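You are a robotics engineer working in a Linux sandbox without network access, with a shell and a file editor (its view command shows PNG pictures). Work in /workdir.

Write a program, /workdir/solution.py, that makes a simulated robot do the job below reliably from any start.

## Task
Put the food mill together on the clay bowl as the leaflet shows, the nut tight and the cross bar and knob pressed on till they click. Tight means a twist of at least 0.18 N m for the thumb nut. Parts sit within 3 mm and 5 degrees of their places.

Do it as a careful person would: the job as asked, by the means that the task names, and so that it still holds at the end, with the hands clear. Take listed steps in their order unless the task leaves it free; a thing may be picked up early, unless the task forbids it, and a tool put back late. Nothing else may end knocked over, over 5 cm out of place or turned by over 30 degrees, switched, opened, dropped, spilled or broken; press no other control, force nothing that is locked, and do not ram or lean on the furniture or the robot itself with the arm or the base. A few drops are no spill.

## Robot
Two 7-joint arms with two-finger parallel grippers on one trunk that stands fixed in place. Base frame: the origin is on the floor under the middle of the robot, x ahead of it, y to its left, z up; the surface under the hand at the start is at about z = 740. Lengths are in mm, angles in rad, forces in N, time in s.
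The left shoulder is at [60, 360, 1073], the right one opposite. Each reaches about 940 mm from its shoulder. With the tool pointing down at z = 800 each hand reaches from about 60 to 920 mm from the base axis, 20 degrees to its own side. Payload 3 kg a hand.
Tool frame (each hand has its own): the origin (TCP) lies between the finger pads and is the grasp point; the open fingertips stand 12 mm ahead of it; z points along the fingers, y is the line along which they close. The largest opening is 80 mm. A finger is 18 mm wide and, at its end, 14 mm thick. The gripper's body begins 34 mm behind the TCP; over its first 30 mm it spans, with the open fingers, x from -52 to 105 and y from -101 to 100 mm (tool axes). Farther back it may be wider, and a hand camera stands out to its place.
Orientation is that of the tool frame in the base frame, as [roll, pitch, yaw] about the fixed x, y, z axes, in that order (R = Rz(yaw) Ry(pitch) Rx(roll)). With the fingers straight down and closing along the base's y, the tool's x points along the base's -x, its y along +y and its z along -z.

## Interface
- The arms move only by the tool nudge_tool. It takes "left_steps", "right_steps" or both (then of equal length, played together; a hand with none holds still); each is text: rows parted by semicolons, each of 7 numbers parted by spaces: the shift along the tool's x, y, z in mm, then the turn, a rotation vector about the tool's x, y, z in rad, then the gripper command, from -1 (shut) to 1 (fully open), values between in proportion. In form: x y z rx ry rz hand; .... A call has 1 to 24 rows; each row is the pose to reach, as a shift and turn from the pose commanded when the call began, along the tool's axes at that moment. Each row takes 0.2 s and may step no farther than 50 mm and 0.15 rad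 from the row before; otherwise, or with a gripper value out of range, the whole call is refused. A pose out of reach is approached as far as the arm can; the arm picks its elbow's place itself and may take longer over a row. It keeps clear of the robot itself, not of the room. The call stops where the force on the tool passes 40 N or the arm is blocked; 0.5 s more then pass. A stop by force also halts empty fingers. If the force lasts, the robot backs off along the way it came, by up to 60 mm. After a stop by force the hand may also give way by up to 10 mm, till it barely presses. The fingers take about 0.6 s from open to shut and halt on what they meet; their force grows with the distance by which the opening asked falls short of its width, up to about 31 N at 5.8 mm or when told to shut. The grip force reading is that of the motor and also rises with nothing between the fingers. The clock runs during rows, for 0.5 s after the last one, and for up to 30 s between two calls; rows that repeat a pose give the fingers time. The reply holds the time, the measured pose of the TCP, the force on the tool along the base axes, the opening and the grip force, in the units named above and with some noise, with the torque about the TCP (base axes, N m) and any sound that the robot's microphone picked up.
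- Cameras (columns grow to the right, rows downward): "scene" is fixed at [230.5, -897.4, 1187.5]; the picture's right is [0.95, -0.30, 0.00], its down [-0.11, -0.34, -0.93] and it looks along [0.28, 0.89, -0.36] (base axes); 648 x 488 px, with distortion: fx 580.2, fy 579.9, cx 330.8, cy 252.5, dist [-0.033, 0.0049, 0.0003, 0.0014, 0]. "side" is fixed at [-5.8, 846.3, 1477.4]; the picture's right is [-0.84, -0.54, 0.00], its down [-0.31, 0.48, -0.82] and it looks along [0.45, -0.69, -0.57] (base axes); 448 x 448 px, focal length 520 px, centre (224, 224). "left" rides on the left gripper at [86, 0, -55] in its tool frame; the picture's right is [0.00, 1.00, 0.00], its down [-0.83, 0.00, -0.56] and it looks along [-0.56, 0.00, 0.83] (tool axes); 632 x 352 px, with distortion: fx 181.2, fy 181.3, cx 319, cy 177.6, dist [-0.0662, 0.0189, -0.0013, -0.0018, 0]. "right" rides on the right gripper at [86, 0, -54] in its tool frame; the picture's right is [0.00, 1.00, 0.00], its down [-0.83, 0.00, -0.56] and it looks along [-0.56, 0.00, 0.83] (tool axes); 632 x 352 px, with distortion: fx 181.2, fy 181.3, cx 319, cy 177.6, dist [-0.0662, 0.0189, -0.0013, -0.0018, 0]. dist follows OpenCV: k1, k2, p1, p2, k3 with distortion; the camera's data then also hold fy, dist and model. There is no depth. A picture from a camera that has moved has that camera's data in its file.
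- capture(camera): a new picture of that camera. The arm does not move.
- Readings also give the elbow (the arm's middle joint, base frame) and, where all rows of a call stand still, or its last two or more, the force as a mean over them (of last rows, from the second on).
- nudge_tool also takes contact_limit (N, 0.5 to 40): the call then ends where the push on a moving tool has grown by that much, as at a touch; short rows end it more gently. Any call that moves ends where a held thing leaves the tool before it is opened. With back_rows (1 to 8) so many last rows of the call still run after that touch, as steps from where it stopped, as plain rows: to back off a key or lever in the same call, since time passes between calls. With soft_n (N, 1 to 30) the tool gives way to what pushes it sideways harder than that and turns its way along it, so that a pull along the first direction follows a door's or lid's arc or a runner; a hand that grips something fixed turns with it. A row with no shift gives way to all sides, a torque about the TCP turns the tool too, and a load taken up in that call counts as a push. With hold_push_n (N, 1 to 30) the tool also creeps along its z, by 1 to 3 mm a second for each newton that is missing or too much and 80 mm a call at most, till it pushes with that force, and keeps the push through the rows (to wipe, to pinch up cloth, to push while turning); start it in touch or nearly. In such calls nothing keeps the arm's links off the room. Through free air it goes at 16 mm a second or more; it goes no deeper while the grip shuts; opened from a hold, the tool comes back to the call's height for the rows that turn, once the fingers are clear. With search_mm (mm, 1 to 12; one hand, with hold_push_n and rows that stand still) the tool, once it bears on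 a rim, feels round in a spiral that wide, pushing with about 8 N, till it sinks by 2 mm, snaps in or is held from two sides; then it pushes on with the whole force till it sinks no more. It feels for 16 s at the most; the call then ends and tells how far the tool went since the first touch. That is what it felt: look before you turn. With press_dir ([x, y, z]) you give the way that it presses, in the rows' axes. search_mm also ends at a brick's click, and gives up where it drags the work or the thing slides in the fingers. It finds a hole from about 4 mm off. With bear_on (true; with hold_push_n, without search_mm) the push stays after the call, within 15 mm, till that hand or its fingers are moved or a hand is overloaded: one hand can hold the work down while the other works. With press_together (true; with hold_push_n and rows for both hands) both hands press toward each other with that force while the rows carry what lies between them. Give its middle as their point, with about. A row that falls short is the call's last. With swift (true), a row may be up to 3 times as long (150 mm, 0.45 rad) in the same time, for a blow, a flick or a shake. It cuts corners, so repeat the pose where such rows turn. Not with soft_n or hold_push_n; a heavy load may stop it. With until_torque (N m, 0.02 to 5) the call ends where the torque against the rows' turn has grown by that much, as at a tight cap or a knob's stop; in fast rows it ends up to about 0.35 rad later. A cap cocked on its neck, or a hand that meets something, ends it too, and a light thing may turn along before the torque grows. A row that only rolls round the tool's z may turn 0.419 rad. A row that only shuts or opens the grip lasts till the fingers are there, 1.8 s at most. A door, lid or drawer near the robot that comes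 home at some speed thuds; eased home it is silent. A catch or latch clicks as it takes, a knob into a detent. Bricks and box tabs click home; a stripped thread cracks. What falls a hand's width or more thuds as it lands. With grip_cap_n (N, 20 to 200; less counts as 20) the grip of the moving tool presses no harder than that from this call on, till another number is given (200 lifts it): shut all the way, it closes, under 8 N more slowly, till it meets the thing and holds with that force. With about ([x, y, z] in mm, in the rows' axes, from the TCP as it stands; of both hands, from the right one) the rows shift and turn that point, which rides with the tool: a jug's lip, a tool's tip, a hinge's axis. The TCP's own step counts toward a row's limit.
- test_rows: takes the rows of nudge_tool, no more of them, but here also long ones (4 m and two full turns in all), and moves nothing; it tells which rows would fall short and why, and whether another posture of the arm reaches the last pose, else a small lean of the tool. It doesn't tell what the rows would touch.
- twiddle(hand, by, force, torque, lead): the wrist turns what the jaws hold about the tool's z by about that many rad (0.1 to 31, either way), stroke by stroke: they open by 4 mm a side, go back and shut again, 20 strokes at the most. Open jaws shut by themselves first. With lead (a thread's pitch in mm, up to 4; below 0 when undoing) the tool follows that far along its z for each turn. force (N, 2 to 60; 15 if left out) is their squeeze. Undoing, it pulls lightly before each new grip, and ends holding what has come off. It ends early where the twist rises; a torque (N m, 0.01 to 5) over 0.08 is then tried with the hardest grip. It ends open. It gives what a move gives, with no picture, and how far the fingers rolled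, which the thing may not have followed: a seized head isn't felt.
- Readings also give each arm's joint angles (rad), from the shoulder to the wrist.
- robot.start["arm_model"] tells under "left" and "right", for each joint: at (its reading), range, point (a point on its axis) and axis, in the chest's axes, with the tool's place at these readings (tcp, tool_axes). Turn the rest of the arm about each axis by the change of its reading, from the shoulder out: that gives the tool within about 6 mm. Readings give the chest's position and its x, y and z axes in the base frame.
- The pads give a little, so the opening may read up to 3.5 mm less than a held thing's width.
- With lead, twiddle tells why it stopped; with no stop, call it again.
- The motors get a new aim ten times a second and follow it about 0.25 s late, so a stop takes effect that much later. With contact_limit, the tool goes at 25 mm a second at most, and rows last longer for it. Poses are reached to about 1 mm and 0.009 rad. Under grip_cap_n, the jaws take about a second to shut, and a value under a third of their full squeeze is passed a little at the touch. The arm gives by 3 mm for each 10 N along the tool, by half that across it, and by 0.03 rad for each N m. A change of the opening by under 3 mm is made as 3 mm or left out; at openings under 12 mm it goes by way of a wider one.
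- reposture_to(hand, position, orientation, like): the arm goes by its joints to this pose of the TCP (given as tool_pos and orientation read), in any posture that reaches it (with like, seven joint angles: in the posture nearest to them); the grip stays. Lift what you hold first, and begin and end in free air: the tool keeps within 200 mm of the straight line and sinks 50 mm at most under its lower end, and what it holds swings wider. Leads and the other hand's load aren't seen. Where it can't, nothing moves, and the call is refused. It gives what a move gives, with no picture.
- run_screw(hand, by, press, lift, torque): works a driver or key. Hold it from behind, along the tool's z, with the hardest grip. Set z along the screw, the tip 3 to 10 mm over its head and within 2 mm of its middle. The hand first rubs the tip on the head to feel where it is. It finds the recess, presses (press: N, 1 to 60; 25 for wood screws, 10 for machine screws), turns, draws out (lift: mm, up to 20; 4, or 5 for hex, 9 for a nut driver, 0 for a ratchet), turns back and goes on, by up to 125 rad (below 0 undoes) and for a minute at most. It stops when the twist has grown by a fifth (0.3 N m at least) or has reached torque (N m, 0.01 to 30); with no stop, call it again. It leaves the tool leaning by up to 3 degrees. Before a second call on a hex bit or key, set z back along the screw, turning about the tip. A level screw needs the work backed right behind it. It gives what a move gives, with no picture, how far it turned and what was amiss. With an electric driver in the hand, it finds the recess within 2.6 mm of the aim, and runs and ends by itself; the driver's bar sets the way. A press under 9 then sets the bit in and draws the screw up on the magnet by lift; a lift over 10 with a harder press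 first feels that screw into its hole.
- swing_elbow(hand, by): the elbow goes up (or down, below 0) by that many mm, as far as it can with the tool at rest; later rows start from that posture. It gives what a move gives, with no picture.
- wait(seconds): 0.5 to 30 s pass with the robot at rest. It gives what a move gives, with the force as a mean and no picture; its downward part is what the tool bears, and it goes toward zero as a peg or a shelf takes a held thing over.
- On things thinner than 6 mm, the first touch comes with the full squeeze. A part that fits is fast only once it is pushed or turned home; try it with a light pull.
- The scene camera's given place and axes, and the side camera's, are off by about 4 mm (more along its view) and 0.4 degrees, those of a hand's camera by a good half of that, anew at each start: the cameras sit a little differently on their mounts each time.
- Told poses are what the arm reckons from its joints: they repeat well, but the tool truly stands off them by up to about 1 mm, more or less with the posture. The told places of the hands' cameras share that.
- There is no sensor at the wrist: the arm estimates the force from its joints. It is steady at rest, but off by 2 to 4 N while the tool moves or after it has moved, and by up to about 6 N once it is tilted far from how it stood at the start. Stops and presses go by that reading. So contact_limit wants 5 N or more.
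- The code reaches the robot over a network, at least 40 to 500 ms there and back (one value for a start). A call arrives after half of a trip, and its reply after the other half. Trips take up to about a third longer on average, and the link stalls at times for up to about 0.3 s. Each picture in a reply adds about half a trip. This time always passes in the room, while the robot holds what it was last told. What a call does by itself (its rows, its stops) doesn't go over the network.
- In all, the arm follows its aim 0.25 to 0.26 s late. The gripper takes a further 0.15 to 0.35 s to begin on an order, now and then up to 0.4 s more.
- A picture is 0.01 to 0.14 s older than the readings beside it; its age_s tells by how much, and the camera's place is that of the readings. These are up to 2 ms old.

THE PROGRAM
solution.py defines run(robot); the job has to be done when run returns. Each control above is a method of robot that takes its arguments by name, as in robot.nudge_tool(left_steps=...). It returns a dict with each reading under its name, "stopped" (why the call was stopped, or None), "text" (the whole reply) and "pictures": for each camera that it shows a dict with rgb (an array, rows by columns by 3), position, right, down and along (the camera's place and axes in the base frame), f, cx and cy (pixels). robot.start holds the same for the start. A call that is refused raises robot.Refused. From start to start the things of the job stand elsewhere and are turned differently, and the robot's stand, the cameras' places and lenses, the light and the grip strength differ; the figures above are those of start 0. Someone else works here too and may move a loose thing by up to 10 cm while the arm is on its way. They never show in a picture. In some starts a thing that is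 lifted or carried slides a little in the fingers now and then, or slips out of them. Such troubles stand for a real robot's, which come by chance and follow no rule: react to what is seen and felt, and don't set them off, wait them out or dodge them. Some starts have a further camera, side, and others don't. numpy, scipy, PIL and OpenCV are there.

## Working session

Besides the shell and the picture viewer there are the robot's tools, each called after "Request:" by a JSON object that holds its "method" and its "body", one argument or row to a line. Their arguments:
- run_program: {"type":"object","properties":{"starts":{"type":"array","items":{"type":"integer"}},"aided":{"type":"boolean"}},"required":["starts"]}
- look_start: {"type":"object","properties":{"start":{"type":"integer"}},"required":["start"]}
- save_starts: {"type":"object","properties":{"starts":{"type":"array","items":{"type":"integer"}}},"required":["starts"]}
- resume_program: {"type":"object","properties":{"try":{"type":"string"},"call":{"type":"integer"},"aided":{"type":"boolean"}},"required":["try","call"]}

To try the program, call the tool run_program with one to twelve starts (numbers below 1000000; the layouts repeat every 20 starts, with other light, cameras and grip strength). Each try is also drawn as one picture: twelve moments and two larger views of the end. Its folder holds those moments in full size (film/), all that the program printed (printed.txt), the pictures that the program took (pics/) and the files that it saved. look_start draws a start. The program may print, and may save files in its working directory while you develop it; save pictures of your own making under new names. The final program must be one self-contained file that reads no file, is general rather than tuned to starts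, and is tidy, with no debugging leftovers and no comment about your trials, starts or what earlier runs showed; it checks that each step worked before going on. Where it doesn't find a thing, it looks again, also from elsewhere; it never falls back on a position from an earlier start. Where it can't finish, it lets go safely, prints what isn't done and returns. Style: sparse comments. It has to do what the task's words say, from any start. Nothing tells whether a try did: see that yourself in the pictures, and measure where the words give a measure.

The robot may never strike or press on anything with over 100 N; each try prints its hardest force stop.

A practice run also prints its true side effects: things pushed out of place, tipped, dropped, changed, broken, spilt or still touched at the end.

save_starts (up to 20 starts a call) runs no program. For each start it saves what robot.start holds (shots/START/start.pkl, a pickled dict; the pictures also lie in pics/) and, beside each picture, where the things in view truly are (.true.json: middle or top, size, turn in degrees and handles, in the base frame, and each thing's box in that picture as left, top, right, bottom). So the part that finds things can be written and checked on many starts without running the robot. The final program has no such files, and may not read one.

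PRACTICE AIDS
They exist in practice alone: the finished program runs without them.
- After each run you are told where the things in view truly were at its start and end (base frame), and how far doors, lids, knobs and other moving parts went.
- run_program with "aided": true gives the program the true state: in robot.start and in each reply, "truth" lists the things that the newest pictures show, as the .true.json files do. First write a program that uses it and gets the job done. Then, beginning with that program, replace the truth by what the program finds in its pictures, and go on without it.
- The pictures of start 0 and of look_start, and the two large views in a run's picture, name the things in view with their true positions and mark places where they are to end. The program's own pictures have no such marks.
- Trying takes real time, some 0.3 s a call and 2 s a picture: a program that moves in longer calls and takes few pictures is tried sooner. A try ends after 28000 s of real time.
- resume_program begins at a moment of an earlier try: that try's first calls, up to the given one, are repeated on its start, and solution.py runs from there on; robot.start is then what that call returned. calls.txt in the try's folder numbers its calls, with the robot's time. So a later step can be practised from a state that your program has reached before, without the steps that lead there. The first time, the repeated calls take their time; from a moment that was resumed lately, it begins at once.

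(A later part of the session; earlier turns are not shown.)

Request:
{"method": "run_program", "body": {
  "starts": [11,8,12,16,0,1,3,4],
  "aided": true
}}

```text
start 11: the program ran to its end; ended at 1230 s after 587 calls; force stops 0; side effects: none; picture: runs/026_start11/film.png
truly, at the start (base frame, mm): clay bowl middle [509.0, 87.0, 781.0], turned -96.0 degrees; mill hopper middle [672.0, 412.0, 780.0], turned 144.0 degrees; sieve disc middle [402.0, 306.0, 750.0], turned 14.0 degrees; mill paddle middle [578.0, -96.0, 786.0], turned -96.0 degrees; mill spring middle [456.0, -378.0, 757.0], turned 62.0 degrees; crank arm middle [272.0, -86.0, 753.0], turned -87.0 degrees; cross bar middle [437.0, -152.0, 759.0], turned -87.0 degrees; thumb nut middle [363.0, -416.0, 747.0], turned -45.0 degrees; crank knob middle [573.0, -192.0, 759.0], turned -104.0 degrees; wide drying board middle [398.0, -174.0, 748.0], turned -87.0 degrees; instruction leaflet middle [806.0, -145.0, 873.0], turned -83.0 degrees
truly, at the end (base frame, mm): clay bowl middle [510.0, 83.0, 781.0], turned -93.0 degrees; mill hopper middle [553.0, 82.0, 832.0], turned 90.0 degrees; sieve disc middle [509.0, 83.0, 805.0], turned 137.0 degrees; mill paddle middle [509.0, 83.0, 843.0], turned -99.0 degrees; mill spring middle [509.0, 82.0, 843.0], turned 145.0 degrees; crank arm middle [510.0, 117.0, 884.0], turned 89.0 degrees; cross bar middle [510.0, 83.0, 865.0], turned -90.0 degrees; thumb nut middle [509.0, 83.0, 887.0], turned 58.0 degrees; crank knob middle [511.0, 151.0, 898.0], turned -13.0 degrees
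Trouble with the hopper: the hopper does not go on.
cpu 120

start 8: the program ran to its end; ended at 792 s after 461 calls; force stops 0; side effects: none; picture: runs/026_start8/film.png
truly, at the start (base frame, mm): clay bowl middle [580.0, 38.0, 781.0], turned -82.0 degrees; mill hopper middle [677.0, 359.0, 780.0], turned 159.0 degrees; sieve disc middle [412.0, 270.0, 750.0], turned -91.0 degrees; mill paddle middle [621.0, -184.0, 786.0], turned 19.0 degrees; mill spring middle [346.0, -168.0, 757.0], turned 44.0 degrees; crank arm middle [353.0, 109.0, 753.0], turned -1.0 degrees; cross bar middle [490.0, -215.0, 759.0], turned -90.0 degrees; thumb nut middle [342.0, -286.0, 747.0], turned -114.0 degrees; crank knob middle [570.0, -314.0, 759.0], turned -135.0 degrees; wide drying board middle [450.0, -235.0, 748.0], turned -90.0 degrees; instruction leaflet middle [817.0, -329.0, 873.0], turned -92.0 degrees
truly, at the end (base frame, mm): clay bowl middle [580.0, 38.0, 781.0], turned -82.0 degrees; mill hopper middle [542.0, 25.0, 832.0], turned -72.0 degrees; sieve disc middle [581.0, 38.0, 805.0], turned -107.0 degrees; mill paddle middle [581.0, 38.0, 843.0], turned 103.0 degrees; mill spring middle [580.0, 38.0, 843.0], turned 56.0 degrees; crank arm middle [594.0, 6.0, 884.0], turned -70.0 degrees; cross bar middle [582.0, 38.0, 865.0], turned -71.0 degrees; thumb nut middle [582.0, 38.0, 887.0], turned 52.0 degrees; crank knob middle [605.0, -26.0, 898.0], turned -146.0 degrees
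cpu 105

start 12: the program ran to its end; ended at 853 s after 439 calls; force stops 0; side effects: none; picture: runs/026_start12/film.png
truly, at the start (base frame, mm): clay bowl middle [550.0, 130.0, 781.0], turned -90.0 degrees; mill hopper middle [672.0, 424.0, 780.0], turned -138.0 degrees; sieve disc middle [413.0, 368.0, 750.0], turned -81.0 degrees; mill paddle middle [623.0, -77.0, 786.0], turned -6.0 degrees; mill spring middle [640.0, -292.0, 757.0], turned 54.0 degrees; crank arm middle [368.0, -17.0, 760.0], turned 44.0 degrees; cross bar middle [478.0, -118.0, 759.0], turned -91.0 degrees; thumb nut middle [561.0, -283.0, 747.0], turned 71.0 degrees; crank knob middle [673.0, -192.0, 759.0], turned 61.0 degrees; wide drying board middle [438.0, -137.0, 748.0], turned -91.0 degrees; instruction leaflet middle [839.0, -238.0, 873.0], turned -81.0 degrees
truly, at the end (base frame, mm): clay bowl middle [550.0, 130.0, 781.0], turned -90.0 degrees; mill hopper middle [508.0, 131.0, 832.0], turned -90.0 degrees; sieve disc middle [550.0, 132.0, 805.0], turned -49.0 degrees; mill paddle middle [550.0, 131.0, 843.0], turned 83.0 degrees; mill spring middle [550.0, 131.0, 843.0], turned 13.0 degrees; crank arm middle [550.0, 97.0, 884.0], turned -89.0 degrees; cross bar middle [550.0, 131.0, 865.0], turned -90.0 degrees; thumb nut middle [550.0, 131.0, 887.0], turned 120.0 degrees; crank knob middle [551.0, 63.0, 898.0], turned 46.0 degrees
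cpu 110

start 16: the program ran to its end; ended at 1576 s after 725 calls; force stops 0; side effects: none; picture: runs/026_start16/film.png
truly, at the start (base frame, mm): clay bowl middle [551.0, 23.0, 781.0], turned -175.0 degrees; mill hopper middle [458.0, 345.0, 780.0], turned 8.0 degrees; sieve disc middle [352.0, 22.0, 750.0], turned 115.0 degrees; mill paddle middle [564.0, -208.0, 786.0], turned 163.0 degrees; mill spring middle [285.0, -235.0, 757.0], turned 119.0 degrees; crank arm middle [487.0, -447.0, 753.0], turned -9.0 degrees; cross bar middle [440.0, -215.0, 759.0], turned -90.0 degrees; thumb nut middle [662.0, -326.0, 747.0], turned -139.0 degrees; crank knob middle [580.0, -378.0, 759.0], turned -38.0 degrees; wide drying board middle [400.0, -235.0, 748.0], turned -90.0 degrees; instruction leaflet middle [810.0, -276.0, 873.0], turned -87.0 degrees
truly, at the end (base frame, mm): clay bowl middle [551.0, 22.0, 781.0], turned -176.0 degrees; mill hopper middle [586.0, 23.0, 832.0], turned 90.0 degrees; sieve disc middle [544.0, 23.0, 805.0], turned -127.0 degrees; mill paddle middle [544.0, 23.0, 843.0], turned -100.0 degrees; mill spring middle [543.0, 23.0, 843.0], turned 17.0 degrees; crank arm middle [545.0, 57.0, 884.0], turned 87.0 degrees; cross bar middle [543.0, 23.0, 865.0], turned -90.0 degrees; thumb nut middle [544.0, 23.0, 887.0], turned -146.0 degrees; crank knob middle [547.0, 91.0, 898.0], turned 49.0 degrees
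The bar slipped out of the fingers.
Trouble with the knob: the right arm fell short: out of reach.
Trouble with the knob: the right arm fell short: out of reach.
Trouble with the knob: the knob was not found.
Trouble with the knob: the knob was not found.
Trouble with the knob: the knob was not found.
Trouble with the knob: the knob was not found.
Trouble with the knob: the knob was not found.
Trouble with the knob: the knob was not found.
UNFINISHED the knob is not in its place
cpu 278

start 0: the program ran to its end; ended at 2240 s after 1229 calls; force stops 0; side effects: none; picture: runs/026_start0/film.png
truly, at the start (base frame, mm): clay bowl middle [462.0, 95.0, 781.0], turned -90.0 degrees; mill hopper middle [576.0, 420.0, 780.0], turned -176.0 degrees; sieve disc middle [353.0, 308.0, 750.0], turned -17.0 degrees; mill paddle middle [580.0, -110.0, 786.0], turned -90.0 degrees; mill spring middle [275.0, -260.0, 757.0], turned 86.0 degrees; crank arm middle [664.0, -91.0, 753.0], turned -77.0 degrees; cross bar middle [468.0, -207.0, 759.0], turned -96.0 degrees; thumb nut middle [551.0, -404.0, 747.0], turned 120.0 degrees; crank knob middle [618.0, -319.0, 759.0], turned -21.0 degrees; wide drying board middle [426.0, -223.0, 748.0], turned -96.0 degrees; instruction leaflet middle [826.0, -194.0, 873.0], turned -90.0 degrees
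truly, at the end (base frame, mm): clay bowl middle [462.0, 95.0, 781.0], turned -90.0 degrees; mill hopper middle [421.0, 83.0, 832.0], turned -75.0 degrees; sieve disc middle [462.0, 94.0, 805.0], turned -63.0 degrees; mill paddle middle [463.0, 94.0, 843.0], turned -83.0 degrees; mill spring middle [477.0, 133.0, 807.0], turned 56.0 degrees; crank arm middle [471.0, 61.0, 884.0], turned -75.0 degrees; cross bar middle [462.0, 94.0, 865.0], turned -75.0 degrees; thumb nut middle [463.0, 94.0, 887.0], turned 4.0 degrees; crank knob middle [599.0, -221.0, 755.0], turned -23.0 degrees; instruction leaflet middle [826.0, -194.0, 873.0], turned -90.0 degrees; wide drying board middle [426.0, -223.0, 748.0], turned -96.0 degrees
The spring slipped out of the fingers.
The bar slipped out of the fingers.
The knob slipped out of the fingers.
Trouble with the knob: the knob was not in sight.
Trouble with the knob: the knob was not in sight.
Trouble with the knob: the knob was not in sight.
Trouble with the knob: the knob was not in sight.
Trouble with the knob: the knob was not in sight.
Trouble with the knob: the knob was not in sight.
Trouble with the knob: the knob was not in sight.
UNFINISHED the knob is not in its place
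cpu 382

start 1: the program ran to its end; ended at 1780 s after 758 calls; force stops 0; side effects: none; picture: runs/026_start1/film.png
truly, at the start (base frame, mm): clay bowl middle [524.0, 185.0, 781.0], turned -94.0 degrees; mill hopper middle [593.0, 486.0, 780.0], turned -148.0 degrees; sieve disc middle [330.0, 330.0, 750.0], turned -91.0 degrees; mill paddle middle [551.0, -16.0, 786.0], turned 107.0 degrees; mill spring middle [335.0, 148.0, 757.0], turned -89.0 degrees; crank arm middle [301.0, 210.0, 753.0], turned -26.0 degrees; cross bar middle [415.0, -85.0, 759.0], turned -97.0 degrees; thumb nut middle [638.0, -147.0, 747.0], turned 99.0 degrees; crank knob middle [550.0, -222.0, 759.0], turned 24.0 degrees; instruction leaflet middle [820.0, -144.0, 873.0], turned -89.0 degrees; wide drying board middle [373.0, -100.0, 748.0], turned -97.0 degrees
truly, at the end (base frame, mm): clay bowl middle [516.0, 193.0, 781.0], turned -92.0 degrees; mill hopper middle [561.0, 209.0, 832.0], turned 101.0 degrees; sieve disc middle [520.0, 202.0, 805.0], turned 38.0 degrees; mill paddle middle [520.0, 202.0, 843.0], turned 100.0 degrees; mill spring middle [519.0, 202.0, 843.0], turned 32.0 degrees; crank arm middle [509.0, 234.0, 884.0], turned 107.0 degrees; cross bar middle [519.0, 202.0, 865.0], turned -79.0 degrees; thumb nut middle [520.0, 202.0, 887.0], turned -151.0 degrees; crank knob middle [499.0, 267.0, 898.0], turned 128.0 degrees
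Trouble with the knob: the right arm fell short: out of reach.
Trouble with the knob: the knob was not found.
Trouble with the knob: the knob was not found.
Trouble with the knob: the knob was not found.
Trouble with the knob: the knob was not found.
Trouble with the knob: the knob was not found.
Trouble with the knob: the knob was not found.
Trouble with the knob: the knob was not found.
UNFINISHED the knob is not in its place
cpu 317

start 3: the program did not end by itself; ended at 47 s after 21 calls; force stops 0; side effects: none; picture: runs/026_start3/film.png
truly, at the start (base frame, mm): clay bowl middle [700.0, 130.0, 781.0], turned -90.0 degrees; mill hopper middle [940.0, 394.0, 780.0], turned -7.0 degrees; sieve disc middle [655.0, 341.0, 750.0], turned -85.0 degrees; mill paddle middle [752.0, -49.0, 786.0], turned -170.0 degrees; mill spring middle [462.0, -268.0, 757.0], turned 15.0 degrees; crank arm middle [526.0, 209.0, 753.0], turned 11.0 degrees; cross bar middle [615.0, -158.0, 759.0], turned -89.0 degrees; thumb nut middle [850.0, -220.0, 747.0], turned 159.0 degrees; crank knob middle [695.0, -212.0, 759.0], turned 27.0 degrees; wide drying board middle [576.0, -179.0, 748.0], turned -89.0 degrees; instruction leaflet middle [997.0, -119.0, 873.0], turned -93.0 degrees
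truly, at the end (base frame, mm): clay bowl middle [700.0, 130.0, 781.0], turned -90.0 degrees; mill hopper middle [940.0, 394.0, 780.0], turned -7.0 degrees; sieve disc middle [655.0, 341.0, 750.0], turned -85.0 degrees; mill paddle middle [752.0, -49.0, 786.0], turned -170.0 degrees; mill spring middle [462.0, -268.0, 757.0], turned 15.0 degrees; crank arm middle [526.0, 209.0, 753.0], turned 11.0 degrees; cross bar middle [615.0, -158.0, 759.0], turned -89.0 degrees; thumb nut middle [850.0, -220.0, 747.0], turned 159.0 degrees; crank knob middle [695.0, -212.0, 759.0], turned 27.0 degrees

start 4: the program ran to its end; ended at 540 s after 296 calls; force stops 0; side effects: none; picture: runs/026_start4/film.png
truly, at the start (base frame, mm): clay bowl middle [690.0, 176.0, 781.0], turned -177.0 degrees; mill hopper middle [731.0, 446.0, 780.0], turned -72.0 degrees; sieve disc middle [497.0, 131.0, 750.0], turned -60.0 degrees; mill paddle middle [659.0, -417.0, 786.0], turned -152.0 degrees; mill spring middle [403.0, -75.0, 750.0], turned 103.0 degrees; crank arm middle [628.0, -311.0, 753.0], turned 171.0 degrees; cross bar middle [546.0, -107.0, 759.0], turned -84.0 degrees; thumb nut middle [727.0, -76.0, 747.0], turned -8.0 degrees; crank knob middle [660.0, -183.0, 759.0], turned -136.0 degrees; instruction leaflet middle [875.0, -150.0, 873.0], turned -90.0 degrees; wide drying board middle [509.0, -132.0, 748.0], turned -84.0 degrees
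truly, at the end (base frame, mm): clay bowl middle [690.0, 176.0, 781.0], turned -177.0 degrees; mill hopper middle [647.0, 186.0, 832.0], turned -104.0 degrees; sieve disc middle [688.0, 176.0, 805.0], turned -117.0 degrees; mill paddle middle [688.0, 177.0, 843.0], turned -103.0 degrees; mill spring middle [689.0, 177.0, 843.0], turned -18.0 degrees; crank arm middle [681.0, 144.0, 884.0], turned -103.0 degrees; cross bar middle [689.0, 176.0, 865.0], turned -104.0 degrees; thumb nut middle [730.0, 102.0, 747.0], turned -3.0 degrees; crank knob middle [660.0, -183.0, 759.0], turned -136.0 degrees; instruction leaflet middle [875.0, -150.0, 873.0], turned -90.0 degrees; wide drying board middle [509.0, -132.0, 748.0], turned -84.0 degrees
The sieve slipped out of the fingers.
The nut slipped out of the fingers.
UNFINISHED the left arm fell short: out of reach
cpu 101
```

```bash
cd /workdir; ls; wc -l src/*.py
```

```text
dev
pics
runs
shots
solution.py
src
start0
tmp
   94 src/a_geom.py
  112 src/b_shape.py
  144 src/c_parts.py
  262 src/d_vision.py
  184 src/e_arm.py
  114 src/f_plan.py
  593 src/g_job.py
 1503 total
```

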